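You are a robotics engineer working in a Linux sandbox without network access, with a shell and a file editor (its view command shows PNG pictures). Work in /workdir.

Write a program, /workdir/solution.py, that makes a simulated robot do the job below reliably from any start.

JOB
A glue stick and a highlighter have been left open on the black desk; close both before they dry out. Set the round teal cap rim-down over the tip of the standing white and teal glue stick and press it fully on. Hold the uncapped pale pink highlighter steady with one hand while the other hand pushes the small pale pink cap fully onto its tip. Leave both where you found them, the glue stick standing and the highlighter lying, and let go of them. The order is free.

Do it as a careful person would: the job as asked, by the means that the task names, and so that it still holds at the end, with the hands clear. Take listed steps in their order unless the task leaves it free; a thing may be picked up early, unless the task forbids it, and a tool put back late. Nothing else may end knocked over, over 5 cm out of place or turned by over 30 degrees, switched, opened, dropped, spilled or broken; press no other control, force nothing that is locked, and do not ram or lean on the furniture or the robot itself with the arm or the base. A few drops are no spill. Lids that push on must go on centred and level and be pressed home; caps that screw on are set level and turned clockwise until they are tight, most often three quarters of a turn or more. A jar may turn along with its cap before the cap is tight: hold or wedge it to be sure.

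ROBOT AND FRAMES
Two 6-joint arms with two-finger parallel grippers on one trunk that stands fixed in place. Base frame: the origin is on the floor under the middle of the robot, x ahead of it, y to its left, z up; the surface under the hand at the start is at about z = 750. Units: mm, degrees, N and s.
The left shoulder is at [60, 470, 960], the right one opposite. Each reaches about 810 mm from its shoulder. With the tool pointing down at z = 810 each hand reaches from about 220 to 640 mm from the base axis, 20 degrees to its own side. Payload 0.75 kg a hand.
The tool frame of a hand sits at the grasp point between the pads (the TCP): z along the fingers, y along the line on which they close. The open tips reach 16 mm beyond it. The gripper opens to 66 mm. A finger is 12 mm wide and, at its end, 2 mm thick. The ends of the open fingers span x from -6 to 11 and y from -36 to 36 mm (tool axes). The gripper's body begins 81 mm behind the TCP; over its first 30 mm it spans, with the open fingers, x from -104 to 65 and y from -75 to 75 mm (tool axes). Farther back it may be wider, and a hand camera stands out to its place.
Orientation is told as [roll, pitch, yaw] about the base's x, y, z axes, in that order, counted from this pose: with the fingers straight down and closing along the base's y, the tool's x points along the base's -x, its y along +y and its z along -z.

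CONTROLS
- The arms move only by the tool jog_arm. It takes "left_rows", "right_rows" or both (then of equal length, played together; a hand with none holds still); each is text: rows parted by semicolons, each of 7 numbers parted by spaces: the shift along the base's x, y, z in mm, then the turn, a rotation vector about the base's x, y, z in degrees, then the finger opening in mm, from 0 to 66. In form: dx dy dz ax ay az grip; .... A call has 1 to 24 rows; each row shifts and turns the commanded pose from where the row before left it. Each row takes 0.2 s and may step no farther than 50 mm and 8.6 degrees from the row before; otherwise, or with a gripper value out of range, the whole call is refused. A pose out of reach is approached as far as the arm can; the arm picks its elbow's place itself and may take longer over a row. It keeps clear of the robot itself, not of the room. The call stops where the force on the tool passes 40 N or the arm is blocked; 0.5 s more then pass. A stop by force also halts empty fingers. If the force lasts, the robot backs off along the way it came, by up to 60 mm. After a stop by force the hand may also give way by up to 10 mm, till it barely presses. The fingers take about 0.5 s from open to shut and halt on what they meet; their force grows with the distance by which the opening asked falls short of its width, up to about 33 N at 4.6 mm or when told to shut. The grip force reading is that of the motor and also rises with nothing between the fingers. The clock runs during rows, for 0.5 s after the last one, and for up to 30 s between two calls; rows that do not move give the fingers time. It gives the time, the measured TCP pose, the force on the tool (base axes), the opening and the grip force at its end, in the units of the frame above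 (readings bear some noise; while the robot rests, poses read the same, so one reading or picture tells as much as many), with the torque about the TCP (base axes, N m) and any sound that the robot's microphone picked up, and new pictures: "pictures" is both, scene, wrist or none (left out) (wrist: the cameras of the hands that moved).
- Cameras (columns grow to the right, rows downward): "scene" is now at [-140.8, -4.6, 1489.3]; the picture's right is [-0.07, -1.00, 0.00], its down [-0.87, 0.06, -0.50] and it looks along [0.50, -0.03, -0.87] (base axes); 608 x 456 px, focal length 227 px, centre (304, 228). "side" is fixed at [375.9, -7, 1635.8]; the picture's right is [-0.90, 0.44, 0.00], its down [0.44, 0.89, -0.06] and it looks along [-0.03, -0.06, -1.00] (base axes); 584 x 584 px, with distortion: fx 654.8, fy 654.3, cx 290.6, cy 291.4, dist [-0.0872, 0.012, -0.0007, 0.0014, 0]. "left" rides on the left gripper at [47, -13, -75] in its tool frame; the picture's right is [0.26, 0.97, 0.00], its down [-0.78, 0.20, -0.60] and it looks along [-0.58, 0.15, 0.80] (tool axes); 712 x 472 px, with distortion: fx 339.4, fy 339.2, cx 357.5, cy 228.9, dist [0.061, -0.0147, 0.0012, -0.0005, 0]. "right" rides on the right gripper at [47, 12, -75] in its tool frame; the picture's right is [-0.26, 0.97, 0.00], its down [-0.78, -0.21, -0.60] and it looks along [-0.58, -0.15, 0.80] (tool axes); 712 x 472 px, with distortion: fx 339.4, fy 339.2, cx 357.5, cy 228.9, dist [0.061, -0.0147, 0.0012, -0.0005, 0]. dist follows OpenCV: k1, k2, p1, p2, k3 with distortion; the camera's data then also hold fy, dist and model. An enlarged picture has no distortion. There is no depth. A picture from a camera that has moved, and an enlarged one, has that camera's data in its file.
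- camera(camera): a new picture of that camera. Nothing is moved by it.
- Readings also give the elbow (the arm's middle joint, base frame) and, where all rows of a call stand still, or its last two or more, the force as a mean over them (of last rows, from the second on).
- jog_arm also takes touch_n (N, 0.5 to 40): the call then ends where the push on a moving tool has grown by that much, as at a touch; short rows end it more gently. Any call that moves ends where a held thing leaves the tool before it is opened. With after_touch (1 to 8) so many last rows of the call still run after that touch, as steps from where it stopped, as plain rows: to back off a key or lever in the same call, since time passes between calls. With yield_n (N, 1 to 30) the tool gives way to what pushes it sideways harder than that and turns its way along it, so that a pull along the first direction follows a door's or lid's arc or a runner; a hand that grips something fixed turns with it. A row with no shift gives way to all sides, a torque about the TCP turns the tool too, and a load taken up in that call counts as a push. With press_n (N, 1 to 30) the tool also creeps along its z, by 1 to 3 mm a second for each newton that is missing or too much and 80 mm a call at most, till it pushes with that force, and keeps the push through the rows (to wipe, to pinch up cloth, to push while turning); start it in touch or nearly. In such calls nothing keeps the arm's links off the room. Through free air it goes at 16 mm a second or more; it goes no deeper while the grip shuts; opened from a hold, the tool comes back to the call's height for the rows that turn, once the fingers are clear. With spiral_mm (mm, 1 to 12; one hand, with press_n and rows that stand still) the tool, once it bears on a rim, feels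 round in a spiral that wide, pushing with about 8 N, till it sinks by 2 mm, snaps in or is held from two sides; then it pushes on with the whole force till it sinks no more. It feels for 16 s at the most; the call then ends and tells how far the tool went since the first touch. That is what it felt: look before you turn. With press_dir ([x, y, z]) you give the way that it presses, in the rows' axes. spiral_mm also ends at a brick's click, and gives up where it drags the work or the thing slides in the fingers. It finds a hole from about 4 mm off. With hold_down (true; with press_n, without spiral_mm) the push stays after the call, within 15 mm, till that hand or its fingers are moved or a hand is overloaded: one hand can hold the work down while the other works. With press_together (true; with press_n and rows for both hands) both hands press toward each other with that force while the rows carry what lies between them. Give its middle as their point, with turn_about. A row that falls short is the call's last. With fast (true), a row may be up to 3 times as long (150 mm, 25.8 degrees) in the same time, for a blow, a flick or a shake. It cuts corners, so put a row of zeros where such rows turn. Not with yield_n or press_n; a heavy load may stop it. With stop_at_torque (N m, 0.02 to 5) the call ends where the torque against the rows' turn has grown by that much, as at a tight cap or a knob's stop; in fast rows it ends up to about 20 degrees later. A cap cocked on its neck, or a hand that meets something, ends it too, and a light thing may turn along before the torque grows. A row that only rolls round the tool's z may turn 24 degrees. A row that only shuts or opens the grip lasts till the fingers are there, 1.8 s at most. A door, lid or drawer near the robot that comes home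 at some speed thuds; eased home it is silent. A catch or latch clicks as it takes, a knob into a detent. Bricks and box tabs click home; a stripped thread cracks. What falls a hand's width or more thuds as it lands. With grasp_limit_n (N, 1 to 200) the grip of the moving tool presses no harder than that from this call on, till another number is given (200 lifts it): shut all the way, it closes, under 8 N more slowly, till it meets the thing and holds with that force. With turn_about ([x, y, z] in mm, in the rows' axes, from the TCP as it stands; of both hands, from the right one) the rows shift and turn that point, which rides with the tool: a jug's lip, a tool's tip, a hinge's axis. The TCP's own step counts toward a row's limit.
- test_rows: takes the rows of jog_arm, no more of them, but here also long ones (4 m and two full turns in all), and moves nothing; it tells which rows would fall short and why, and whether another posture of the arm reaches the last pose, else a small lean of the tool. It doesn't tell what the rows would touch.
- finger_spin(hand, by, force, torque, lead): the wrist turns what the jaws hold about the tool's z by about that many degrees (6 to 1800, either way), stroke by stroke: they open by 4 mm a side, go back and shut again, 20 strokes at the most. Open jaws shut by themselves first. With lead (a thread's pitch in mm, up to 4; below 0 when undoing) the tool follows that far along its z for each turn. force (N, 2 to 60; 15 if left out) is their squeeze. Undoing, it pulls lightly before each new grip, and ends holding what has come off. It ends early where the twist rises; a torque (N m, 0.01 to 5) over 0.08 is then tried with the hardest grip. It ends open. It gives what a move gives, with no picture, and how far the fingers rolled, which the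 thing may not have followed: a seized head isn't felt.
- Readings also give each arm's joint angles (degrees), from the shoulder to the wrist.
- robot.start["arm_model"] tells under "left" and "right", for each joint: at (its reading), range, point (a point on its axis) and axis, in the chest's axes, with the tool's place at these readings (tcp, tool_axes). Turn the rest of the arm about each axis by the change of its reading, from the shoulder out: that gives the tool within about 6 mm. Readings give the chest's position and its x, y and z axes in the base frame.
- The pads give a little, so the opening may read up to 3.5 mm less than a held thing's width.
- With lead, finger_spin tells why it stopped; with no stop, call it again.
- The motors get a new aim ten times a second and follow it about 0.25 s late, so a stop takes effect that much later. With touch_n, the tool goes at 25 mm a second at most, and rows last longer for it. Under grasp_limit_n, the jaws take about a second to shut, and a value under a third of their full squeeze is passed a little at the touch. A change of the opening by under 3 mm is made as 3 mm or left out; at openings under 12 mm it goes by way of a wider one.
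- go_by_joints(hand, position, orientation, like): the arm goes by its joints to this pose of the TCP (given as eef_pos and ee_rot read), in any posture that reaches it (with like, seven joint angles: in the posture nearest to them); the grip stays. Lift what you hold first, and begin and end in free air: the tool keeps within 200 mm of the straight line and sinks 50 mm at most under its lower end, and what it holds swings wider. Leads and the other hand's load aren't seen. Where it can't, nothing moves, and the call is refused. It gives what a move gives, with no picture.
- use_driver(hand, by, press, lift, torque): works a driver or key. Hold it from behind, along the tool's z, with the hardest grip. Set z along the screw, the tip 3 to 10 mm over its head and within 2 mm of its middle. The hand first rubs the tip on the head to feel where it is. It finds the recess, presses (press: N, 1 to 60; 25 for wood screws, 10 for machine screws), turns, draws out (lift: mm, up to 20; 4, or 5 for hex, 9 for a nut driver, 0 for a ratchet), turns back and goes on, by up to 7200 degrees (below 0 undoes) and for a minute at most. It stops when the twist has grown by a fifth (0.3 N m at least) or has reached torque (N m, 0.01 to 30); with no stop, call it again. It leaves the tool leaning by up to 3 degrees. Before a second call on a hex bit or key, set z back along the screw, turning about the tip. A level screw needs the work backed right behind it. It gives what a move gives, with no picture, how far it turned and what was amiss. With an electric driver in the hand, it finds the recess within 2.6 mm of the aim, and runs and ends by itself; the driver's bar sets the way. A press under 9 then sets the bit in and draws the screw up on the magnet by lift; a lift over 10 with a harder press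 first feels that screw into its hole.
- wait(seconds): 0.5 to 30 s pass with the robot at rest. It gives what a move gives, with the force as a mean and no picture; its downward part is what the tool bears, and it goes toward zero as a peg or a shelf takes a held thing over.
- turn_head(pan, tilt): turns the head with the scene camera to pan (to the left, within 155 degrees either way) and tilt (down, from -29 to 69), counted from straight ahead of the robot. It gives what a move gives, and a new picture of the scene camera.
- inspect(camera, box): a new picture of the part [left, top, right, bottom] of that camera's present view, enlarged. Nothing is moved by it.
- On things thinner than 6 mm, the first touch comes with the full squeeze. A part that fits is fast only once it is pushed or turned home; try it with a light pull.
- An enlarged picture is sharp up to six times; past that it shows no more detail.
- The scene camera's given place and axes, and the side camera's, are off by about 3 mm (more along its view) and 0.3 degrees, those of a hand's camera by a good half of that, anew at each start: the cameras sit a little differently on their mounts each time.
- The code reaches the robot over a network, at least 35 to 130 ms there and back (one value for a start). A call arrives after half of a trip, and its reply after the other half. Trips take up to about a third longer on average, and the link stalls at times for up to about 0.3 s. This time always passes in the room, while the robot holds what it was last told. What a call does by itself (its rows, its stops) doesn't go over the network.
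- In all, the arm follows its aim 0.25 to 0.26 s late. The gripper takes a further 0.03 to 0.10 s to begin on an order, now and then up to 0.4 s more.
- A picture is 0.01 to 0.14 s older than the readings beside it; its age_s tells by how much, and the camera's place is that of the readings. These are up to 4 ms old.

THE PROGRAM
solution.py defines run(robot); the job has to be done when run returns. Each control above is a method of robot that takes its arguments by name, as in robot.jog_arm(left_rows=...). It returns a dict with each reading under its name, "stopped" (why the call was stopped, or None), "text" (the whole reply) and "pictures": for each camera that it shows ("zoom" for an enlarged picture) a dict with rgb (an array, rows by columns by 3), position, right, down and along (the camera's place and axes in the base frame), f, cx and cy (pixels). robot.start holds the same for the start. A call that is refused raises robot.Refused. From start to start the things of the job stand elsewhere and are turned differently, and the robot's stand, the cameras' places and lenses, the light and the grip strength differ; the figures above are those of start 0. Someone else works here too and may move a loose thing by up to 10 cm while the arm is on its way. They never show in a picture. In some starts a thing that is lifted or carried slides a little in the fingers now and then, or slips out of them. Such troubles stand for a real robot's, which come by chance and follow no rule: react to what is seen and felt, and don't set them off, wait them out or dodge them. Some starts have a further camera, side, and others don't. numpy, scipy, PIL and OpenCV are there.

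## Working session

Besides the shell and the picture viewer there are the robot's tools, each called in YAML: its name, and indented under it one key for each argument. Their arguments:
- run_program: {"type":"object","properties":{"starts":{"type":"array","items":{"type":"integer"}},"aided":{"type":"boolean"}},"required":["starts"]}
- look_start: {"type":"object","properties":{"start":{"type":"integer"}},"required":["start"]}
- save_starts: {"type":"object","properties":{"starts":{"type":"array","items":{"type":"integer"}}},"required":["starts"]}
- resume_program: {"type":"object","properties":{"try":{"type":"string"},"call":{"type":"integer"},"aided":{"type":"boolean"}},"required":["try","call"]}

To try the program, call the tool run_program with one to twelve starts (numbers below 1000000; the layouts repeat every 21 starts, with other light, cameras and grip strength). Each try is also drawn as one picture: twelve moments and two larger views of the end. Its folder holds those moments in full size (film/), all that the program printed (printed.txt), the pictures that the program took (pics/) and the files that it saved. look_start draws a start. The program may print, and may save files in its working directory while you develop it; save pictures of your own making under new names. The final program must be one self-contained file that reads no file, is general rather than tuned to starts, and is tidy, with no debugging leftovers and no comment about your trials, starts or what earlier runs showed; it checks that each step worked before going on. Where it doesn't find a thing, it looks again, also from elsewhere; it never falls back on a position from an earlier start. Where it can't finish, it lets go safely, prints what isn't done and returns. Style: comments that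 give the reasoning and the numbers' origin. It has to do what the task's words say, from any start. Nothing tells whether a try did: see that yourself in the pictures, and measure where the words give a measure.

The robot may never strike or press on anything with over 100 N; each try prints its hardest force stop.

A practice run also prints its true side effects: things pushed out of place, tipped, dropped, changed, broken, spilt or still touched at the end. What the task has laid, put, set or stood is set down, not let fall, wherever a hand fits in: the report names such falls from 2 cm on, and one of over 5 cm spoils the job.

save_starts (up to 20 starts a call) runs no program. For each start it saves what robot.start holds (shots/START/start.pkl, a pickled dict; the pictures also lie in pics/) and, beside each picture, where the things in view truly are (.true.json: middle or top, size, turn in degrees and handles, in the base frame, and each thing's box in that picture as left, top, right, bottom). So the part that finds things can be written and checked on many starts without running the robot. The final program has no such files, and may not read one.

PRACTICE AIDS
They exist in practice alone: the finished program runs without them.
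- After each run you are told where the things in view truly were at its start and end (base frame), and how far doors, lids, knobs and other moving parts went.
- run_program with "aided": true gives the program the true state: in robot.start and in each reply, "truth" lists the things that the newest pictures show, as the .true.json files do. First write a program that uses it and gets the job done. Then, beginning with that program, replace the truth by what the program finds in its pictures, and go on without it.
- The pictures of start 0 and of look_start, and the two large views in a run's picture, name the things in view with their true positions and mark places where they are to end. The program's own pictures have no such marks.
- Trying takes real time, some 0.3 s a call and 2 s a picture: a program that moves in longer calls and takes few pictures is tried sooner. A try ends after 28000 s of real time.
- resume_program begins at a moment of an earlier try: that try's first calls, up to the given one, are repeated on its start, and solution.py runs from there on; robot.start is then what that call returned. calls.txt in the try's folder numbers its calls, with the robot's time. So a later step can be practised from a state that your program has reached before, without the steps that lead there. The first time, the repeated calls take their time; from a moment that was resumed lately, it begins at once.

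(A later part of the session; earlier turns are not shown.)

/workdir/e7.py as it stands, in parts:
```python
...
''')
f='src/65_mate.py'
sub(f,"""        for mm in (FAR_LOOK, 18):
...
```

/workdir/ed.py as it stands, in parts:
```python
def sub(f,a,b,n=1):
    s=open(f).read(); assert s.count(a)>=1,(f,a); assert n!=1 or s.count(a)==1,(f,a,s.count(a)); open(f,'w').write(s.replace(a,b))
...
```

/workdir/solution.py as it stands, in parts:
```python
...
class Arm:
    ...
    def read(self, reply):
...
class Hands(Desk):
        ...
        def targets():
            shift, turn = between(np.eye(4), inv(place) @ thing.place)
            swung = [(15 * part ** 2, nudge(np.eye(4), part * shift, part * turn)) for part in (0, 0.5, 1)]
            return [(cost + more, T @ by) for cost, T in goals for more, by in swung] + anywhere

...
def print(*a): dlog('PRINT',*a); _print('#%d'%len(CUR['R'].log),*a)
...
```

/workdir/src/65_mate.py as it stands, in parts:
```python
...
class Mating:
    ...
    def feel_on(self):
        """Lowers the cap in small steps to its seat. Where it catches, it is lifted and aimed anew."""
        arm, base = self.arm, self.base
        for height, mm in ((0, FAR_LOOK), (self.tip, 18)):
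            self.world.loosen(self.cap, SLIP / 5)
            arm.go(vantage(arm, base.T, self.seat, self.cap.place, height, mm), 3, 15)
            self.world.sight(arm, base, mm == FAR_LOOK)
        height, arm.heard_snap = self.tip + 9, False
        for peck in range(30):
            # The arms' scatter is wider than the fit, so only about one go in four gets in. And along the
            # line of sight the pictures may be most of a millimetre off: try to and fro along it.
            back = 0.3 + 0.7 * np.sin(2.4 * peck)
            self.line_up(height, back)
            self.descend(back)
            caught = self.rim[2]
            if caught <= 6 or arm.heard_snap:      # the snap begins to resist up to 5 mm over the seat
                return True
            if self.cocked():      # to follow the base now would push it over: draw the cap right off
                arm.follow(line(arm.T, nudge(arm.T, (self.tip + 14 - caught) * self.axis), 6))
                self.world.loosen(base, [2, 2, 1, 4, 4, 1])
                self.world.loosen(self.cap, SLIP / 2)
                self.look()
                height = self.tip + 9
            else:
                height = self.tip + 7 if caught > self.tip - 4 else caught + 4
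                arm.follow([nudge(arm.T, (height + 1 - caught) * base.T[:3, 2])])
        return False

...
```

View /workdir/runs/043_start99/film.png

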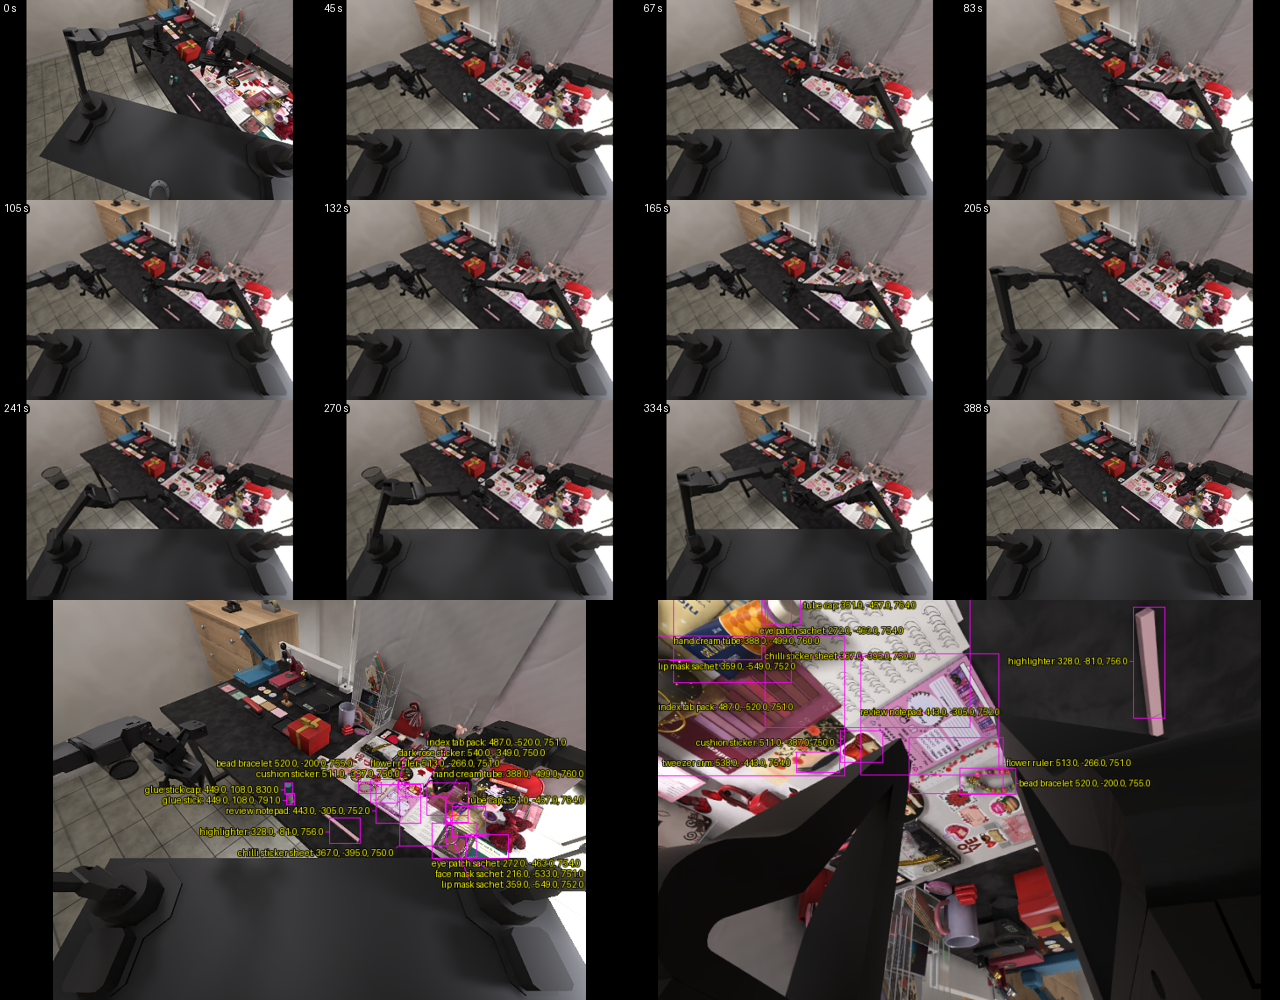

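```bash
cd /workdir && cp -r src src_v11 && python3 - <<'E'
from ed import *
sub('src/65_mate.py',"""            # The arms' scatter is wider than the fit, so only about one go in four gets in. And along the
            # line of sight the pictures may be most of a millimetre off: try to and fro along it.
""","""            # The arms' scatter of some 1.3 mm is wider than the fit, so it takes several goes. Along the
            # line of sight the pictures may be most of a millimetre off: try to and fro along it.
""")
E
./build.sh; awk 'length>120' solution.py; python3 - <<'E'
import ast,re,collections
src=open('/workdir/solution.py').read(); t=ast.parse(src)
words=collections.Counter(re.findall(r'[A-Za-z_]\w*',re.sub(r'#.*','',src)))
for n in ast.walk(t):
    if isinstance(n,(ast.FunctionDef,ast.ClassDef)) and words[n.name]<2: print('unused def',n.name)
    if isinstance(n,ast.FunctionDef):
        st={x.id for x in ast.walk(n) if isinstance(x,ast.Name) and isinstance(x.ctx,ast.Store)}|{a.arg for a in n.args.args}
        ld={x.id for x in ast.walk(n) if isinstance(x,ast.Name) and isinstance(x.ctx,ast.Load)}
        if st-ld-{'_','self'}: print(n.name,'unused local',st-ld-{'_','self'})
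    if isinstance(n,ast.Attribute) and isinstance(n.ctx,ast.Store) and not any(isinstance(m,ast.Attribute) and m.attr==n.attr and isinstance(m.ctx,ast.Load) for m in ast.walk(t)): print('unused attr',n.attr)
for n in t.body:
    if isinstance(n,ast.Assign):
        for x in ast.walk(n.targets[0]):
            if isinstance(x,ast.Name) and words[x.id]<2: print('unused const',x.id)
    if isinstance(n,(ast.Import,ast.ImportFrom)):
        for a in n.names:
            if words[a.asname or a.name]<2: print('unused import',a.name)
E
grep -n -i "truth\|open(\|pickle\|trial\|earlier run\|start [0-9]\|debug\|print(" solution.py; grep -n "#" solution.py | sed 's/^\([0-9]*\):.*#/\1 #/' | grep -v -- "-----"
```

```text
1647 solution.py
1494:                print(f"Perhaps not done: the {cap.name} was pressed onto the {base.name}, but no snap was heard.")
1593:                print(f"While letting go: {trouble}.")
1639:                print(f"Beginning anew: {trouble}.")
1643:            print(f"Not done: {fault}.")
24 # the tool's axes at roll, pitch, yaw = 0
120 # Sizes in mm, measured on the parts. Each has z toward its closed end or tip. The origin is a
121 # cap's rim, the glue stick's foot, and the highlighter's shoulder, where its cap comes to sit.
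156 # the desk's level
157 # The black desk and hands take a tint from the light, the camera and what lies near them.
158 # It is taken out of the dark pixels only: the bright pink is too pale to bear that.
164 # Beige has red over green too, but also green over blue; lit pink may burn out to white.
199 # A long part may pass beside the lens: cut it off 20 mm in front of it.
214 # Of stacked parts, the one nearer to the lens along the axis hides the other.
228 # Gloss pales an end face seen at under 25 degrees: use its near edge, not its far one.
239 # Teal is the surest colour, so an edge between white and teal counts as the teal's.
260 # Gloss greys a part's very edge, so its colour only vouches for an edge; the slope places it.
306 # Neighbouring points share their errors, so each counts as twice the scale off.
311 # too little of it is in view to vouch for it
340 # A point without an edge costs, or a bar would slide along to bring more of it in view.
361 # A square bar has nearly the same outline when rolled a little, or when shifted till the
362 # near edge of its end face passes for the far one: try both, either way.
376 # there is much pink paper about, but not with the desk close by
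381 # within such a tile a thing is seen from much the same side
386 # 3 mm, in pixels
411 # the readings list a seventh joint that these arms lack
413 # How far each joint may truly stand from its reading, in degrees; the wrist is the loosest.
415 # Degrees by which a joint's aim must lead it before friction lets it follow (measured; taken a
416 # little short, so that a move falls short rather than overshoots).
418 # mm and degrees: twice what a free hand comes to rest from its aim
419 # N m a degree, from pressing on the desk
420 # The hand behind its fingers, measured in pictures of it: rail, two camera mounts and wrist.
458 # postures to shun: what failed there may well fail there again
461 # the shift and turn from where the tool rests to its aim, play apart
526 # less passes for sag
527 # that takes the aim back to where the tool is
575 # Height is the coarsest of an arm's moves, and matters least.
588 # its search is not sure to find this posture: lead it there
605 # the arms' own base plate, measured in pictures
606 # between the pads a thing can only slide, and turn about y
630 # it slipped out, and has not been set down since
631 # a cap that has fallen over, whose two ends may be mistaken
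649 # Caps are held well above their rims; the highlighter, for its cap, just behind its shoulder.
750 # sharp up to six times
780 # Beyond the fit's own scatter: 0.4 % of the distance from the shapes' sizes, and a part
781 # of the miss, since the filter takes turns to be small.
794 # It may have slid in the fingers, a little or a lot. But their shade, too, spoils an outline:
795 # another place has to fit clearly better.
819 # mm of room before a hand has seen its work: 5 degrees on the joints come to that
820 # mm back from which a hand with a cap first looks for its base: tips stand 22 mm proud
920 # the pads' middle, 11 mm from the tips
926 # round a lying thing the desk leaves little to choose from
927 # as the gripper's data give them
931 # To clear the desk the fingers may stay short: on flat faces, till their tips just reach the middle.
936 # askew or shallow, it holds less well
970 # Askew, one finger would meet the desk first; and no hand reaches up from under it.
980 # the part of the desk that either hand can reach
1007 # its ends look alike: it points much as it did
1013 # Bits of pink paper can show over four fifths of a lying pink cap's outline.
1017 # all of it but its thin tip fits either way round
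1032 # taken with the hands aside
1035 # those that are found show how this hand truly stands
1073 # One edge that shows past a hand fits either side of a thing. And a place that has been
1074 # reported before is a mistake of this view, or the survey would have put the thing there.
1089 # an arm hides it
1111 # The first leaves the head's camera a free view of the desk; from the others the hands' see more of it.
1113 # the cost of an arm with its elbow at 35 degrees, or of a hand with 6 mm of room
1129 # should it slide, it swings between the pads
1194 # the arm may be farther off than thought
1207 # from here on it may be the desk that holds the fingertips up
1214 # the pads give by up to 3.5 mm
1218 # closing fingers centre and square it
1228 # Friction alone holds a hand up to 7 mm over its aim.
1248 # the arm stands much as it did when it took the thing
1262 # a cap may as well stand elsewhere
1302 # no wrist turns a cap over: lay it past its tipping point
1305 # the others are handier standing
1357 # they do not touch
1370 # Friction alone may hold the arm for two steps.
1372 # then the soft arm gives way forward, by some 1.5 mm
1375 # On the tip, a cap that is near the middle gets one more push. More would turn it in the fingers.
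1380 # what held the hand back meanwhile was no sag
1401 # The arms' scatter of some 1.3 mm is wider than the fit, so it takes several goes. Along the
1402 # line of sight the pictures may be most of a millimetre off: try to and fro along it.
1407 # the snap begins to resist up to 5 mm over the seat
1409 # to follow the base now would push it over: draw the cap right off
1431 # no strain sideways, and the base stays on the desk
1443 # these read some 8 N higher, and such caps take 25 N at the most
1455 # Degrees between the fingers and a thing's axis. Under 25 the arms fall short of a standing cap;
1456 # over 60 the hand's camera sees too little of what is under the cap.
1480 # the likeliest reason: this is its closed end
1490 # it takes more force than the grip holds, or it went home unheard
1521 # the fingers' direction in the highlighter's frame
1527 # At the stand the hand is not guided by sight, so it wants the full room.
1538 # The highlighter, taken from above, is the harder to reach: its place settles which hand does what.
1587 # what has fallen may lie where this is to go
1594 # the last resort: straight down, as it hangs
1632 # A step that keeps failing gives way to the next, which may clear its path.
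```

```bash
cd /workdir && grep -l "Traceback\|Error" runs/*/printed.txt | tr '\n' ' '; echo; grep -h "Error\|Refused" runs/*/printed.txt | cut -c1-160 | sort | uniq -c; echo; cat runs/03[3-9]_*/printed.txt runs/04*/printed.txt | grep -v "^real" | sed 's/^#[0-9]* //' | cut -c1-110 | sort | uniq -c | sort -rn | head -40
```

```text
runs/039_start55/printed.txt runs/039_start62/printed.txt runs/039_start72/printed.txt 
      3     def stop(s): raise RuntimeError('enough')
      3 RuntimeError: enough

     22 Beginning anew: there is no safe way to take the pink cap.
     12 Beginning anew: the glue stick has been moved.
     11 Beginning anew: there is no safe way to take the teal cap.
     11 Beginning anew: the pink cap is nowhere to be seen.
      9 Beginning anew: the highlighter slipped out of the right hand.
      8 Beginning anew: the pink cap slipped out of the left hand.
      8 Beginning anew: the left arm was stopped: stopped in row 1 (left hand): the force on the tool passed its limit
      5 While letting go: the left hand is held up on its way.
      4 Not done: the highlighter is not closed.
      4 Beginning anew: the glue stick is not where it was.
      3 While letting go: the glue stick has been moved.
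      3 Traceback (most recent call last):
      3 RuntimeError: enough
      3 Beginning anew: the teal cap slipped out of the left hand.
      3 Beginning anew: the left hand is held up on its way.
      3 Beginning anew: the left arm was stopped: stopped in row 2 (left hand): the force on the tool passed its limit
      3   File "solution.py", line 1739, in stop
      3   File "solution.py", line 1708, in run
      3   File "solution.py", line 1599, in work
      3     ~~~~~~~~~~~~~~~~~~~~^^
      3     self.faults()[fault]()
      3     def stop(s): raise RuntimeError('enough')
      3     CUR['W']=Job(R); CUR['W'].work()
      3                  ^^^^^^^^^^^^^^^^^^^^^^^^^^^^
      3                      ~~~~~~~~~~~~~^^
      3 
      2 Not done: the glue stick is not closed.
      2 Beginning anew: the teal cap does not go onto the glue stick.
      2 Beginning anew: the left arm was stopped: its aim was out of reach.
      1 Beginning anew: the teal cap slipped out of the right hand.
      1 Beginning anew: the highlighter is not where it was.
```

run_program:
  starts: [1000,1001,1002,1003,1004,1005,1006,1007,1008,1009,1010]
  aided: false

```text
start 1000: the program ran to its end; ended at 199 s after 220 calls; force stops 0; side effects: none; picture: runs/044_start1000/film.png
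truly, at the start (base frame, mm): glue stick middle [542.0, -9.0, 791.0], turned -37.0 degrees; highlighter middle [364.0, -116.0, 756.0], turned -45.0 degrees; highlighter cap middle [417.0, -106.0, 768.0], turned -135.0 degrees; glue stick cap middle [523.0, 43.0, 767.0], turned -135.0 degrees; review notepad middle [479.0, -340.0, 752.0], turned -134.0 degrees; bead bracelet middle [556.0, -236.0, 755.0], turned -135.0 degrees; flower ruler middle [548.0, -302.0, 751.0], turned -134.0 degrees; chilli sticker sheet middle [402.0, -430.0, 750.0], its own corners [[381.0, -324.0, 750.0], [295.0, -413.0, 751.0], [424.0, -537.0, 750.0], [510.0, -448.0, 750.0]], 100% lying open; reading sticker middle [610.0, -193.0, 750.0], turned -135.0 degrees; bouquet sticker middle [608.0, -277.0, 750.0], turned -135.0 degrees; tube cap middle [387.0, -492.0, 764.0], turned 42.0 degrees; blossom note pack middle [662.0, -140.0, 751.0], turned -135.0 degrees; eye patch sachet middle [307.0, -498.0, 754.0], turned -130.0 degrees
truly, at the end (base frame, mm): glue stick middle [543.0, -9.0, 791.0], turned -36.0 degrees; highlighter middle [365.0, -114.0, 756.0], turned -45.0 degrees; chilli sticker sheet middle [402.0, -430.0, 750.0], its own corners [[381.0, -324.0, 750.0], [295.0, -413.0, 751.0], [424.0, -537.0, 750.0], [510.0, -448.0, 750.0]], 100% lying open; eye patch sachet middle [307.0, -498.0, 754.0], turned -130.0 degrees; tube cap middle [387.0, -492.0, 764.0], turned 42.0 degrees; review notepad middle [479.0, -340.0, 752.0], turned -134.0 degrees; hand cream tube middle [424.0, -534.0, 760.0], turned 42.0 degrees; face mask sachet middle [251.0, -568.0, 751.0], turned -133.0 degrees; flower ruler middle [548.0, -302.0, 751.0], turned -134.0 degrees; cushion sticker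 middle [547.0, -422.0, 750.0], turned -135.0 degrees; bead bracelet middle [556.0, -236.0, 755.0], turned -135.0 degrees; lip mask sachet middle [394.0, -584.0, 752.0], turned -134.0 degrees; dark rose sticker middle [576.0, -384.0, 750.0], turned -135.0 degrees; highlighter cap middle [416.0, -63.0, 756.0], turned 135.0 degrees; index tab pack middle [522.0, -556.0, 751.0], turned -136.0 degrees; tweezer arm middle [574.0, -479.0, 754.0], turned to -0.0 degrees (shut 0.0, open 3.0)
truly, parts that move: tweezer arm turns from 0 (shut) to 3 (open) degrees: -0 at the start, -0 to -0 on the way, -0 at the end; ink pad lid turns from 0 (shut) to 180 (open) degrees: 180 at the start, 180 to 180 on the way, 180 at the end

start 1001: the program ran to its end; ended at 273 s after 251 calls; force stops 0; side effects: none; picture: runs/044_start1001/film.png
truly, at the start (base frame, mm): glue stick middle [388.0, -28.0, 791.0], turned 164.0 degrees; highlighter middle [329.0, -152.0, 756.0], turned -45.0 degrees; glue stick cap middle [488.0, 7.0, 767.0], turned -135.0 degrees; highlighter cap middle [382.0, -141.0, 768.0], turned -135.0 degrees; bead bracelet middle [520.0, -271.0, 755.0], turned -135.0 degrees; review notepad middle [443.0, -376.0, 752.0], turned -134.0 degrees; flower ruler middle [513.0, -337.0, 751.0], turned -134.0 degrees; reading sticker middle [574.0, -229.0, 750.0], turned -135.0 degrees; chilli sticker sheet middle [367.0, -466.0, 750.0], its own corners [[345.0, -359.0, 750.0], [260.0, -448.0, 751.0], [389.0, -572.0, 750.0], [474.0, -483.0, 750.0]], 100% lying open; bouquet sticker middle [573.0, -312.0, 750.0], turned -135.0 degrees
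truly, at the end (base frame, mm): glue stick middle [388.0, -28.0, 791.0], turned 165.0 degrees; highlighter middle [329.0, -150.0, 756.0], turned -45.0 degrees; review notepad middle [443.0, -376.0, 752.0], turned -134.0 degrees; chilli sticker sheet middle [367.0, -466.0, 750.0], its own corners [[345.0, -359.0, 750.0], [260.0, -448.0, 751.0], [389.0, -572.0, 750.0], [474.0, -483.0, 750.0]], 100% lying open; tube cap middle [351.0, -527.0, 764.0], turned 42.0 degrees; eye patch sachet middle [272.0, -534.0, 754.0], turned -130.0 degrees; flower ruler middle [513.0, -337.0, 751.0], turned -134.0 degrees; bead bracelet middle [520.0, -271.0, 755.0], turned -135.0 degrees; highlighter cap middle [380.0, -100.0, 756.0], turned 135.0 degrees; hand cream tube middle [388.0, -569.0, 760.0], turned 42.0 degrees; cushion sticker middle [511.0, -457.0, 750.0], turned -135.0 degrees; glue stick cap middle [388.0, -28.0, 830.0], turned -116.0 degrees; dark rose sticker middle [540.0, -419.0, 750.0], turned -135.0 degrees; bouquet sticker middle [573.0, -312.0, 750.0], turned -135.0 degrees; face mask sachet middle [216.0, -604.0, 751.0], turned -133.0 degrees; reading sticker middle [574.0, -229.0, 750.0], turned -135.0 degrees
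truly, parts that move: ink pad lid turns from 0 (shut) to 180 (open) degrees: 180 at the start, 180 to 180 on the way, 180 at the end

start 1002: the program ran to its end; ended at 416 s after 420 calls; force stops 0; side effects: none; picture: runs/044_start1002/film.png
truly, at the start (base frame, mm): glue stick middle [449.0, 107.0, 791.0], turned -169.0 degrees; highlighter middle [329.0, -81.0, 756.0], turned -45.0 degrees; highlighter cap middle [382.0, -71.0, 768.0], turned -135.0 degrees; glue stick cap middle [488.0, 78.0, 767.0], turned -135.0 degrees; bead bracelet middle [520.0, -200.0, 755.0], turned -135.0 degrees; review notepad middle [443.0, -305.0, 752.0], turned -134.0 degrees; reading sticker middle [574.0, -158.0, 750.0], turned -135.0 degrees; flower ruler middle [513.0, -266.0, 751.0], turned -134.0 degrees; blossom note pack middle [626.0, -105.0, 751.0], turned -135.0 degrees
truly, at the end (base frame, mm): glue stick middle [450.0, 106.0, 791.0], turned -170.0 degrees; highlighter middle [336.0, -85.0, 756.0], turned -46.0 degrees; chilli sticker sheet middle [367.0, -395.0, 750.0], its own corners [[345.0, -289.0, 750.0], [260.0, -377.0, 751.0], [389.0, -502.0, 750.0], [474.0, -413.0, 750.0]], 100% lying open; tube cap middle [351.0, -457.0, 764.0], turned 42.0 degrees; eye patch sachet middle [272.0, -463.0, 754.0], turned -130.0 degrees; review notepad middle [443.0, -305.0, 752.0], turned -134.0 degrees; hand cream tube middle [388.0, -499.0, 760.0], turned 42.0 degrees; glue stick cap middle [450.0, 106.0, 830.0], turned -159.0 degrees; cushion sticker middle [511.0, -387.0, 750.0], turned -135.0 degrees; flower ruler middle [513.0, -266.0, 751.0], turned -134.0 degrees; face mask sachet middle [216.0, -533.0, 751.0], turned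 -133.0 degrees; lip mask sachet middle [359.0, -549.0, 752.0], turned -134.0 degrees; dark rose sticker middle [540.0, -349.0, 750.0], turned -135.0 degrees; bead bracelet middle [520.0, -200.0, 755.0], turned -135.0 degrees; index tab pack middle [487.0, -520.0, 751.0], turned -136.0 degrees; tweezer arm middle [538.0, -443.0, 754.0], turned to -0.0 degrees (shut 0.0, open 3.0)
truly, parts that move: tweezer arm turns from 0 (shut) to 3 (open) degrees: -0 at the start, -0 to -0 on the way, -0 at the end; ink pad lid turns from 0 (shut) to 180 (open) degrees: 180 at the start, 180 to 180 on the way, 180 at the end
Beginning anew: the highlighter slipped out of the right hand.
Beginning anew: the highlighter slipped out of the right hand.

start 1003: the program ran to its end; ended at 205 s after 210 calls; force stops 0; side effects: none; picture: runs/044_start1003/film.png
truly, at the start (base frame, mm): glue stick middle [380.0, 44.0, 791.0], turned 20.0 degrees; highlighter middle [329.0, -81.0, 756.0], turned -45.0 degrees; highlighter cap middle [382.0, -71.0, 768.0], turned -135.0 degrees; glue stick cap middle [488.0, 78.0, 767.0], turned -135.0 degrees; bead bracelet middle [520.0, -200.0, 755.0], turned -135.0 degrees; review notepad middle [443.0, -305.0, 752.0], turned -134.0 degrees; flower ruler middle [513.0, -266.0, 751.0], turned -134.0 degrees; reading sticker middle [574.0, -158.0, 750.0], turned -135.0 degrees; bouquet sticker middle [573.0, -242.0, 750.0], turned -135.0 degrees; chilli sticker sheet middle [367.0, -395.0, 750.0], its own corners [[345.0, -289.0, 750.0], [260.0, -377.0, 751.0], [389.0, -502.0, 750.0], [474.0, -413.0, 750.0]], 100% lying open; blossom note pack middle [626.0, -105.0, 751.0], turned -135.0 degrees; library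 card sticker middle [612.0, -203.0, 750.0], turned -135.0 degrees; dark rose sticker middle [540.0, -349.0, 750.0], turned -135.0 degrees; cushion sticker middle [511.0, -387.0, 750.0], turned -135.0 degrees; tube cap middle [351.0, -457.0, 764.0], turned 42.0 degrees; coffee sticker middle [669.0, -146.0, 751.0], turned -135.0 degrees
truly, at the end (base frame, mm): glue stick middle [381.0, 43.0, 791.0], turned 20.0 degrees; highlighter middle [331.0, -79.0, 756.0], turned -45.0 degrees; chilli sticker sheet middle [367.0, -395.0, 750.0], its own corners [[345.0, -289.0, 750.0], [260.0, -377.0, 751.0], [389.0, -502.0, 750.0], [474.0, -413.0, 750.0]], 100% lying open; tube cap middle [351.0, -457.0, 764.0], turned 42.0 degrees; review notepad middle [443.0, -305.0, 752.0], turned -134.0 degrees; eye patch sachet middle [272.0, -463.0, 754.0], turned -130.0 degrees; hand cream tube middle [388.0, -499.0, 760.0], turned 42.0 degrees; cushion sticker middle [511.0, -387.0, 750.0], turned -135.0 degrees; flower ruler middle [513.0, -266.0, 751.0], turned -134.0 degrees; face mask sachet middle [216.0, -533.0, 751.0], turned -133.0 degrees; lip mask sachet middle [359.0, -549.0, 752.0], turned -134.0 degrees; dark rose sticker middle [540.0, -349.0, 750.0], turned -135.0 degrees; glue stick cap middle [381.0, 43.0, 830.0], turned -104.0 degrees; bead bracelet middle [520.0, -200.0, 755.0], turned -135.0 degrees; index tab pack middle [487.0, -520.0, 751.0], turned -136.0 degrees; tweezer arm middle [538.0, -443.0, 754.0], turned to -0.0 degrees (shut 0.0, open 3.0)
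truly, parts that move: tweezer arm turns from 0 (shut) to 3 (open) degrees: -0 at the start, -0 to -0 on the way, -0 at the end

start 1004: the program ran to its end; ended at 329 s after 324 calls; force stops 0; side effects: none; picture: runs/044_start1004/film.png
truly, at the start (base frame, mm): glue stick middle [358.0, 13.0, 791.0], turned 108.0 degrees; highlighter middle [329.0, -81.0, 756.0], turned -45.0 degrees; highlighter cap middle [382.0, -71.0, 768.0], turned -135.0 degrees; review notepad middle [443.0, -305.0, 752.0], turned -134.0 degrees; bead bracelet middle [520.0, -200.0, 755.0], turned -135.0 degrees; flower ruler middle [513.0, -266.0, 751.0], turned -134.0 degrees; glue stick cap middle [488.0, 78.0, 767.0], turned -135.0 degrees; reading sticker middle [574.0, -158.0, 750.0], turned -135.0 degrees; chilli sticker sheet middle [367.0, -395.0, 750.0], its own corners [[345.0, -289.0, 750.0], [260.0, -377.0, 751.0], [389.0, -502.0, 750.0], [474.0, -413.0, 750.0]], 100% lying open; bouquet sticker middle [573.0, -242.0, 750.0], turned -135.0 degrees; library card sticker middle [612.0, -203.0, 750.0], turned -135.0 degrees; blossom note pack middle [626.0, -105.0, 751.0], turned -135.0 degrees; dark rose sticker middle [540.0, -349.0, 750.0], turned -135.0 degrees; tube cap middle [351.0, -457.0, 764.0], turned 42.0 degrees; cushion sticker middle [511.0, -387.0, 750.0], turned -135.0 degrees; eye patch sachet middle [272.0, -463.0, 754.0], turned -130.0 degrees
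truly, at the end (base frame, mm): glue stick middle [358.0, 12.0, 791.0], turned 109.0 degrees; highlighter middle [331.0, -77.0, 756.0], turned -45.0 degrees; chilli sticker sheet middle [367.0, -395.0, 750.0], its own corners [[345.0, -289.0, 750.0], [260.0, -377.0, 751.0], [389.0, -502.0, 750.0], [474.0, -413.0, 750.0]], 100% lying open; tube cap middle [351.0, -457.0, 764.0], turned 42.0 degrees; review notepad middle [443.0, -305.0, 752.0], turned -134.0 degrees; eye patch sachet middle [272.0, -463.0, 754.0], turned -130.0 degrees; hand cream tube middle [388.0, -499.0, 760.0], turned 42.0 degrees; cushion sticker middle [511.0, -387.0, 750.0], turned -135.0 degrees; flower ruler middle [513.0, -266.0, 751.0], turned -134.0 degrees; face mask sachet middle [216.0, -533.0, 751.0], turned -133.0 degrees; lip mask sachet middle [359.0, -549.0, 752.0], turned -134.0 degrees; dark rose sticker middle [540.0, -349.0, 750.0], turned -135.0 degrees; bead bracelet middle [520.0, -200.0, 755.0], turned -135.0 degrees; index tab pack middle [487.0, -520.0, 751.0], turned -136.0 degrees; tweezer arm middle [538.0, -443.0, 754.0], turned to -0.0 degrees (shut 0.0, open 3.0); glue stick cap middle [358.0, 12.0, 830.0], turned -150.0 degrees
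truly, parts that move: tweezer arm turns from 0 (shut) to 3 (open) degrees: -0 at the start, -0 to -0 on the way, -0 at the end

start 1005: the program ran to its end; ended at 226 s after 226 calls; force stops 0; side effects: none; picture: runs/044_start1005/film.png
truly, at the start (base frame, mm): glue stick middle [375.0, 18.0, 791.0], turned -151.0 degrees; highlighter middle [364.0, -116.0, 756.0], turned -45.0 degrees; glue stick cap middle [523.0, 42.0, 767.0], turned -135.0 degrees; highlighter cap middle [417.0, -106.0, 768.0], turned -135.0 degrees; bead bracelet middle [556.0, -236.0, 755.0], turned -135.0 degrees; review notepad middle [478.0, -340.0, 752.0], turned -134.0 degrees; flower ruler middle [548.0, -302.0, 751.0], turned -134.0 degrees; reading sticker middle [610.0, -194.0, 750.0], turned -135.0 degrees; chilli sticker sheet middle [402.0, -430.0, 750.0], its own corners [[381.0, -324.0, 750.0], [295.0, -413.0, 751.0], [424.0, -537.0, 750.0], [510.0, -448.0, 750.0]], 100% lying open; bouquet sticker middle [608.0, -277.0, 750.0], turned -135.0 degrees; blossom note pack middle [662.0, -140.0, 751.0], turned -135.0 degrees
truly, at the end (base frame, mm): glue stick middle [378.0, 16.0, 791.0], turned -151.0 degrees; highlighter middle [367.0, -114.0, 756.0], turned -45.0 degrees; chilli sticker sheet middle [402.0, -430.0, 750.0], its own corners [[381.0, -324.0, 750.0], [295.0, -413.0, 751.0], [424.0, -537.0, 750.0], [510.0, -448.0, 750.0]], 100% lying open; tube cap middle [387.0, -492.0, 764.0], turned 42.0 degrees; eye patch sachet middle [307.0, -498.0, 754.0], turned -130.0 degrees; review notepad middle [478.0, -340.0, 752.0], turned -134.0 degrees; hand cream tube middle [424.0, -534.0, 760.0], turned 42.0 degrees; flower ruler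 middle [548.0, -302.0, 751.0], turned -134.0 degrees; face mask sachet middle [251.0, -568.0, 751.0], turned -133.0 degrees; cushion sticker middle [547.0, -422.0, 750.0], turned -135.0 degrees; bead bracelet middle [556.0, -236.0, 755.0], turned -135.0 degrees; glue stick cap middle [378.0, 16.0, 830.0], turned -148.0 degrees; lip mask sachet middle [394.0, -584.0, 752.0], turned -134.0 degrees; dark rose sticker middle [576.0, -384.0, 750.0], turned -135.0 degrees; highlighter cap middle [417.0, -64.0, 756.0], turned 135.0 degrees; index tab pack middle [522.0, -556.0, 751.0], turned -136.0 degrees
truly, parts that move: tweezer arm turns from 0 (shut) to 3 (open) degrees: -0 at the start, -0 to -0 on the way, -0 at the end

start 1006: the program ran to its end; ended at 244 s after 289 calls; force stops 0; side effects: none; picture: runs/044_start1006/film.png
truly, at the start (base frame, mm): glue stick middle [445.0, 59.0, 791.0], turned -36.0 degrees; highlighter middle [364.0, -116.0, 756.0], turned -45.0 degrees; glue stick cap middle [523.0, 42.0, 767.0], turned -135.0 degrees; highlighter cap middle [417.0, -106.0, 768.0], turned -135.0 degrees; bead bracelet middle [556.0, -236.0, 755.0], turned -135.0 degrees; review notepad middle [478.0, -340.0, 752.0], turned -134.0 degrees; flower ruler middle [548.0, -302.0, 751.0], turned -134.0 degrees; reading sticker middle [610.0, -194.0, 750.0], turned -135.0 degrees; chilli sticker sheet middle [402.0, -430.0, 750.0], its own corners [[381.0, -324.0, 750.0], [295.0, -413.0, 751.0], [424.0, -537.0, 750.0], [510.0, -448.0, 750.0]], 100% lying open; bouquet sticker middle [608.0, -277.0, 750.0], turned -135.0 degrees; blossom note pack middle [662.0, -140.0, 751.0], turned -135.0 degrees; library card sticker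 middle [648.0, -239.0, 750.0], turned -135.0 degrees
truly, at the end (base frame, mm): glue stick middle [446.0, 58.0, 791.0], turned -35.0 degrees; highlighter middle [366.0, -114.0, 756.0], turned -45.0 degrees; chilli sticker sheet middle [402.0, -430.0, 750.0], its own corners [[381.0, -324.0, 750.0], [295.0, -413.0, 751.0], [424.0, -537.0, 750.0], [510.0, -448.0, 750.0]], 100% lying open; eye patch sachet middle [307.0, -498.0, 754.0], turned -130.0 degrees; tube cap middle [387.0, -492.0, 764.0], turned 42.0 degrees; review notepad middle [478.0, -340.0, 752.0], turned -134.0 degrees; hand cream tube middle [424.0, -534.0, 760.0], turned 42.0 degrees; face mask sachet middle [251.0, -568.0, 751.0], turned -133.0 degrees; glue stick cap middle [446.0, 58.0, 830.0], turned -162.0 degrees; flower ruler middle [548.0, -302.0, 751.0], turned -134.0 degrees; cushion sticker middle [547.0, -422.0, 750.0], turned -135.0 degrees; bead bracelet middle [556.0, -236.0, 755.0], turned -135.0 degrees; lip mask sachet middle [394.0, -584.0, 752.0], turned -134.0 degrees; dark rose sticker middle [576.0, -384.0, 750.0], turned -135.0 degrees; highlighter cap middle [416.0, -64.0, 756.0], turned 133.0 degrees; index tab pack middle [522.0, -556.0, 751.0], turned -136.0 degrees
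truly, parts that move: tweezer arm turns from 0 (shut) to 3 (open) degrees: -0 at the start, -0 to -0 on the way, -0 at the end

start 1007: the program ran to its end; ended at 366 s after 442 calls; force stops 0; side effects: none; picture: runs/044_start1007/film.png
truly, at the start (base frame, mm): glue stick middle [439.0, 67.0, 791.0], turned 56.0 degrees; highlighter middle [364.0, -116.0, 756.0], turned -45.0 degrees; highlighter cap middle [417.0, -106.0, 768.0], turned -135.0 degrees; glue stick cap middle [523.0, 42.0, 767.0], turned -135.0 degrees; bead bracelet middle [556.0, -236.0, 755.0], turned -135.0 degrees; review notepad middle [478.0, -340.0, 752.0], turned -134.0 degrees; flower ruler middle [548.0, -302.0, 751.0], turned -134.0 degrees; reading sticker middle [610.0, -194.0, 750.0], turned -135.0 degrees; chilli sticker sheet middle [402.0, -430.0, 750.0], its own corners [[381.0, -324.0, 750.0], [295.0, -413.0, 751.0], [424.0, -537.0, 750.0], [510.0, -448.0, 750.0]], 100% lying open; bouquet sticker middle [608.0, -277.0, 750.0], turned -135.0 degrees
truly, at the end (base frame, mm): glue stick middle [440.0, 68.0, 791.0], turned 56.0 degrees; highlighter middle [364.0, -116.0, 756.0], turned -45.0 degrees; chilli sticker sheet middle [402.0, -430.0, 750.0], its own corners [[381.0, -324.0, 750.0], [295.0, -413.0, 751.0], [424.0, -537.0, 750.0], [510.0, -448.0, 750.0]], 100% lying open; eye patch sachet middle [307.0, -498.0, 754.0], turned -130.0 degrees; tube cap middle [387.0, -492.0, 764.0], turned 42.0 degrees; review notepad middle [478.0, -340.0, 752.0], turned -134.0 degrees; hand cream tube middle [424.0, -534.0, 760.0], turned 42.0 degrees; glue stick cap middle [440.0, 68.0, 830.0], turned -152.0 degrees; face mask sachet middle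 [251.0, -568.0, 751.0], turned -133.0 degrees; flower ruler middle [548.0, -302.0, 751.0], turned -134.0 degrees; cushion sticker middle [547.0, -422.0, 750.0], turned -135.0 degrees; bead bracelet middle [556.0, -236.0, 755.0], turned -135.0 degrees; lip mask sachet middle [394.0, -584.0, 752.0], turned -134.0 degrees; dark rose sticker middle [576.0, -384.0, 750.0], turned -135.0 degrees; highlighter cap middle [415.0, -65.0, 756.0], turned 129.0 degrees; index tab pack middle [522.0, -556.0, 751.0], turned -136.0 degrees
Beginning anew: the highlighter slipped out of the right hand.

start 1008: the program ran to its end; ended at 266 s after 293 calls; force stops 0; side effects: none; picture: runs/044_start1008/film.png
truly, at the start (base frame, mm): glue stick middle [494.0, -73.0, 791.0], turned 92.0 degrees; highlighter middle [364.0, -116.0, 756.0], turned -45.0 degrees; highlighter cap middle [417.0, -106.0, 768.0], turned -135.0 degrees; bead bracelet middle [556.0, -236.0, 755.0], turned -135.0 degrees; review notepad middle [479.0, -340.0, 752.0], turned -134.0 degrees; flower ruler middle [548.0, -302.0, 751.0], turned -134.0 degrees; reading sticker middle [610.0, -193.0, 750.0], turned -135.0 degrees; glue stick cap middle [523.0, 43.0, 767.0], turned -135.0 degrees; bouquet sticker middle [608.0, -277.0, 750.0], turned -135.0 degrees; chilli sticker sheet middle [402.0, -430.0, 750.0], its own corners [[381.0, -324.0, 750.0], [295.0, -413.0, 751.0], [424.0, -537.0, 750.0], [510.0, -448.0, 750.0]], 100% lying open; blossom note pack middle [662.0, -140.0, 751.0], turned -135.0 degrees; library card sticker middle [648.0, -238.0, 750.0], turned -135.0 degrees; dark rose sticker middle [576.0, -384.0, 750.0], turned -135.0 degrees; cushion sticker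 middle [547.0, -422.0, 750.0], turned -135.0 degrees; tube cap middle [387.0, -492.0, 764.0], turned 42.0 degrees; coffee sticker middle [705.0, -181.0, 751.0], turned -135.0 degrees
truly, at the end (base frame, mm): glue stick middle [495.0, -74.0, 791.0], turned 92.0 degrees; highlighter middle [365.0, -114.0, 756.0], turned -45.0 degrees; chilli sticker sheet middle [402.0, -430.0, 750.0], its own corners [[381.0, -324.0, 750.0], [295.0, -413.0, 751.0], [424.0, -537.0, 750.0], [510.0, -448.0, 750.0]], 100% lying open; review notepad middle [479.0, -340.0, 752.0], turned -134.0 degrees; tube cap middle [387.0, -492.0, 764.0], turned 42.0 degrees; eye patch sachet middle [307.0, -498.0, 754.0], turned -130.0 degrees; hand cream tube middle [424.0, -534.0, 760.0], turned 42.0 degrees; flower ruler middle [548.0, -302.0, 751.0], turned -134.0 degrees; glue stick cap middle [495.0, -74.0, 830.0], turned -173.0 degrees; face mask sachet middle [251.0, -568.0, 751.0], turned -133.0 degrees; bead bracelet middle [556.0, -236.0, 755.0], turned -135.0 degrees; cushion sticker middle [547.0, -422.0, 750.0], turned -135.0 degrees; highlighter cap middle [416.0, -63.0, 756.0], turned 123.0 degrees; dark rose sticker middle [576.0, -384.0, 750.0], turned -135.0 degrees; lip mask sachet middle [394.0, -584.0, 752.0], turned -134.0 degrees; bouquet sticker middle [608.0, -277.0, 750.0], turned -135.0 degrees
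truly, parts that move: tweezer arm turns from 0 (shut) to 3 (open) degrees: -0 at the start, -0 to -0 on the way, -0 at the end
Beginning anew: the highlighter slipped out of the right hand.

start 1009: the program did not end by itself; ended at 10 s after 9 calls; force stops 0; side effects: none; picture: runs/044_start1009/film.png
truly, at the start (base frame, mm): glue stick middle [454.0, -28.0, 791.0], turned 95.0 degrees; highlighter middle [329.0, -81.0, 756.0], turned -45.0 degrees; highlighter cap middle [382.0, -71.0, 768.0], turned -135.0 degrees; glue stick cap middle [488.0, 78.0, 767.0], turned -135.0 degrees; bead bracelet middle [520.0, -200.0, 755.0], turned -135.0 degrees; review notepad middle [443.0, -305.0, 752.0], turned -134.0 degrees; flower ruler middle [513.0, -266.0, 751.0], turned -134.0 degrees; reading sticker middle [574.0, -158.0, 750.0], turned -135.0 degrees; bouquet sticker middle [573.0, -241.0, 750.0], turned -135.0 degrees; chilli sticker sheet middle [367.0, -395.0, 750.0], its own corners [[345.0, -289.0, 750.0], [260.0, -377.0, 751.0], [389.0, -501.0, 750.0], [474.0, -413.0, 750.0]], 100% lying open; library card sticker middle [613.0, -203.0, 750.0], turned -135.0 degrees; dark rose sticker middle [540.0, -349.0, 750.0], turned -135.0 degrees; blossom note pack middle [626.0, -104.0, 751.0], turned -135.0 degrees; cushion sticker middle [511.0, -387.0, 750.0], turned -135.0 degrees; tube cap middle [351.0, -457.0, 764.0], turned 42.0 degrees; book coaster middle [604.0, -346.0, 752.0], turned -135.0 degrees
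truly, at the end (base frame, mm): glue stick middle [454.0, -28.0, 791.0], turned 95.0 degrees; highlighter middle [329.0, -81.0, 756.0], turned -45.0 degrees; chilli sticker sheet middle [367.0, -395.0, 750.0], its own corners [[345.0, -289.0, 750.0], [260.0, -377.0, 751.0], [389.0, -501.0, 750.0], [474.0, -413.0, 750.0]], 100% lying open; tube cap middle [351.0, -457.0, 764.0], turned 42.0 degrees; eye patch sachet middle [272.0, -463.0, 754.0], turned -130.0 degrees; review notepad middle [443.0, -305.0, 752.0], turned -134.0 degrees; hand cream tube middle [388.0, -499.0, 760.0], turned 42.0 degrees; cushion sticker middle [511.0, -387.0, 750.0], turned -135.0 degrees; face mask sachet middle [216.0, -533.0, 751.0], turned -133.0 degrees; flower ruler middle [513.0, -266.0, 751.0], turned -134.0 degrees; lip mask sachet middle [359.0, -549.0, 752.0], turned -134.0 degrees; dark rose sticker middle [540.0, -349.0, 750.0], turned -135.0 degrees; bead bracelet middle [520.0, -200.0, 755.0], turned -135.0 degrees; highlighter cap middle [382.0, -71.0, 768.0], turned -135.0 degrees; index tab pack middle [487.0, -520.0, 751.0], turned -136.0 degrees; rose bookmark middle [530.0, -469.0, 751.0], its own corners [[486.0, -401.0, 751.0], [458.0, -431.0, 750.0], [573.0, -536.0, 750.0], [601.0, -506.0, 750.0]], 100% lying open

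start 1010: the program ran to its end; ended at 315 s after 324 calls; force stops 0; side effects: none; picture: runs/044_start1010/film.png
truly, at the start (base frame, mm): glue stick middle [570.0, -66.0, 791.0], turned -123.0 degrees; highlighter middle [364.0, -116.0, 756.0], turned -45.0 degrees; highlighter cap middle [417.0, -106.0, 768.0], turned -135.0 degrees; glue stick cap middle [523.0, 42.0, 767.0], turned -135.0 degrees; review notepad middle [478.0, -340.0, 752.0], turned -134.0 degrees; bead bracelet middle [556.0, -236.0, 755.0], turned -135.0 degrees
truly, at the end (base frame, mm): glue stick middle [569.0, -64.0, 791.0], turned -123.0 degrees; highlighter middle [363.0, -116.0, 756.0], turned -45.0 degrees; chilli sticker sheet middle [402.0, -430.0, 750.0], its own corners [[381.0, -324.0, 750.0], [295.0, -413.0, 751.0], [424.0, -537.0, 750.0], [510.0, -448.0, 750.0]], 100% lying open; tube cap middle [387.0, -492.0, 764.0], turned 42.0 degrees; eye patch sachet middle [307.0, -498.0, 754.0], turned -130.0 degrees; review notepad middle [478.0, -340.0, 752.0], turned -134.0 degrees; hand cream tube middle [424.0, -534.0, 760.0], turned 42.0 degrees; flower ruler middle [548.0, -302.0, 751.0], turned -134.0 degrees; face mask sachet middle [251.0, -568.0, 751.0], turned -133.0 degrees; cushion sticker middle [547.0, -422.0, 750.0], turned -135.0 degrees; bead bracelet middle [556.0, -236.0, 755.0], turned -135.0 degrees; highlighter cap middle [414.0, -66.0, 756.0], turned 135.0 degrees; lip mask sachet middle [394.0, -584.0, 752.0], turned -134.0 degrees; dark rose sticker middle [576.0, -384.0, 750.0], turned -135.0 degrees; bouquet sticker middle [608.0, -277.0, 750.0], turned -135.0 degrees; index tab pack middle [522.0, -556.0, 751.0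], turned -136.0 degrees
truly, parts that move: tweezer arm turns from 0 (shut) to 3 (open) degrees: -0 at the start, -0 to -0 on the way, -0 at the end; ink pad lid turns from 0 (shut) to 180 (open) degrees: 180 at the start, 180 to 180 on the way, 180 at the end
```

```bash
cd /workdir; ls -la runs/044_start1009 runs/044_start1009/pics runs/044_start1009/film; echo ---; cat runs/044_start1009/printed.txt; echo ---; cut -c1-220 runs/044_start1009/calls.txt; echo ---; head -14 runs/044_start1008/calls.txt | cut -c1-160; ls -la --time-style=full-iso runs | tail -12; free -m; df -h /workdir /tmp
```

```text
runs/044_start1009:
total 1064
drwxr-xr-x   4 agent agent   4096 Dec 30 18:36 .
drwxr-xr-x 170 agent agent   4096 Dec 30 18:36 ..
-rw-r--r--   1 agent agent    167 Jan  1  1970 calls.txt
drwxr-xr-x   2 agent agent   4096 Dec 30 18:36 film
-rw-r--r--   1 agent agent 981609 Jan  1  1970 film.png
drwxr-xr-x   2 agent agent   4096 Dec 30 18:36 pics
-rw-r--r--   1 agent agent      0 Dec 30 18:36 printed.txt
-rw-r--r--   1 agent agent  83134 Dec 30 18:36 solution.py

runs/044_start1009/film:
total 2900
drwxr-xr-x 2 agent agent   4096 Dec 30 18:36 .
drwxr-xr-x 4 agent agent   4096 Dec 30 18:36 ..
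-rw-r--r-- 1 agent agent 246496 Jan  1  1970 00_0s.png
-rw-r--r-- 1 agent agent 246496 Jan  1  1970 01_0s.png
-rw-r--r-- 1 agent agent 246496 Jan  1  1970 02_0s.png
-rw-r--r-- 1 agent agent 242438 Jan  1  1970 03_6s.png
-rw-r--r-- 1 agent agent 242438 Jan  1  1970 04_6s.png
-rw-r--r-- 1 agent agent 242438 Jan  1  1970 05_6s.png
-rw-r--r-- 1 agent agent 242438 Jan  1  1970 06_6s.png
-rw-r--r-- 1 agent agent 242438 Jan  1  1970 07_6s.png
-rw-r--r-- 1 agent agent 242438 Jan  1  1970 08_6s.png
-rw-r--r-- 1 agent agent 242663 Jan  1  1970 09_10s.png
-rw-r--r-- 1 agent agent 242663 Jan  1  1970 10_10s.png
-rw-r--r-- 1 agent agent 242663 Jan  1  1970 11_10s.png

runs/044_start1009/pics:
total 3444
drwxr-xr-x 2 agent agent   4096 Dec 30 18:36 .
drwxr-xr-x 4 agent agent   4096 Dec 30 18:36 ..
-rw-r--r-- 1 agent agent    274 Jan  1  1970 000_left.json
-rw-r--r-- 1 agent agent 428061 Jan  1  1970 000_left.png
-rw-r--r-- 1 agent agent    275 Jan  1  1970 000_right.json
-rw-r--r-- 1 agent agent 477260 Jan  1  1970 000_right.png
-rw-r--r-- 1 agent agent    194 Jan  1  1970 000_scene.json
-rw-r--r-- 1 agent agent 383310 Jan  1  1970 000_scene.png
-rw-r--r-- 1 agent agent    273 Jan  1  1970 000_side.json
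-rw-r--r-- 1 agent agent 437312 Jan  1  1970 000_side.png
-rw-r--r-- 1 agent agent    192 Jan  1  1970 005_scene.json
-rw-r--r-- 1 agent agent 376070 Jan  1  1970 005_scene.png
-rw-r--r-- 1 agent agent    192 Jan  1  1970 006_zoom.json
-rw-r--r-- 1 agent agent 384524 Jan  1  1970 006_zoom.png
-rw-r--r-- 1 agent agent    193 Jan  1  1970 007_zoom.json
-rw-r--r-- 1 agent agent 352331 Jan  1  1970 007_zoom.png
-rw-r--r-- 1 agent agent    192 Jan  1  1970 008_zoom.json
-rw-r--r-- 1 agent agent 313655 Jan  1  1970 008_zoom.png
-rw-r--r-- 1 agent agent    192 Jan  1  1970 009_zoom.json
-rw-r--r-- 1 agent agent 313819 Jan  1  1970 009_zoom.png
---
---
1 1.4 s go_by_joints
2 2.5 s go_by_joints
3 3.8 s go_by_joints
4 4.9 s go_by_joints
5 6.1 s turn_head
6 6.1 s inspect
7 6.5 s inspect
8 9.4 s inspect
9 10.3 s inspect
---
1 1.6 s go_by_joints
2 2.9 s go_by_joints
3 4.2 s go_by_joints
4 5.3 s go_by_joints
5 6.5 s turn_head
6 6.6 s inspect
7 6.9 s inspect
8 9.4 s inspect
9 10.2 s inspect
10 12.3 s inspect
11 14.4 s inspect
12 18.1 s jog_arm
13 19.3 s go_by_joints
14 20.4 s go_by_joints
drwxr-xr-x   4 agent agent 4096 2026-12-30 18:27:53.230331743 +0000 043_start99
drwxr-xr-x   4 agent agent 4096 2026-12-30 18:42:54.330364677 +0000 044_start1000
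drwxr-xr-x   4 agent agent 4096 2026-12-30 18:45:10.546369656 +0000 044_start1001
drwxr-xr-x   4 agent agent 4096 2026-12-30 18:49:29.698379127 +0000 044_start1002
drwxr-xr-x   4 agent agent 4096 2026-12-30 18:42:48.278364456 +0000 044_start1003
drwxr-xr-x   4 agent agent 4096 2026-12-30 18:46:14.874372007 +0000 044_start1004
drwxr-xr-x   4 agent agent 4096 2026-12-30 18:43:56.486366949 +0000 044_start1005
drwxr-xr-x   4 agent agent 4096 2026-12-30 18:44:39.774368531 +0000 044_start1006
drwxr-xr-x   4 agent agent 4096 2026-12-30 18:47:00.554373676 +0000 044_start1007
drwxr-xr-x   4 agent agent 4096 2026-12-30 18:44:45.158368728 +0000 044_start1008
drwxr-xr-x   4 agent agent 4096 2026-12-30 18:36:46.834351245 +0000 044_start1009
drwxr-xr-x   4 agent agent 4096 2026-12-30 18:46:11.238371874 +0000 044_start1010
               total        used        free      shared  buff/cache   available
Mem:            3984         323        3730          13         110        3661
Swap:              0           0           0
Filesystem      Size  Used Avail Use% Mounted on
/dev/vda        252G   33G   49G  40% /
/dev/vda        252G   33G   49G  40% /
```

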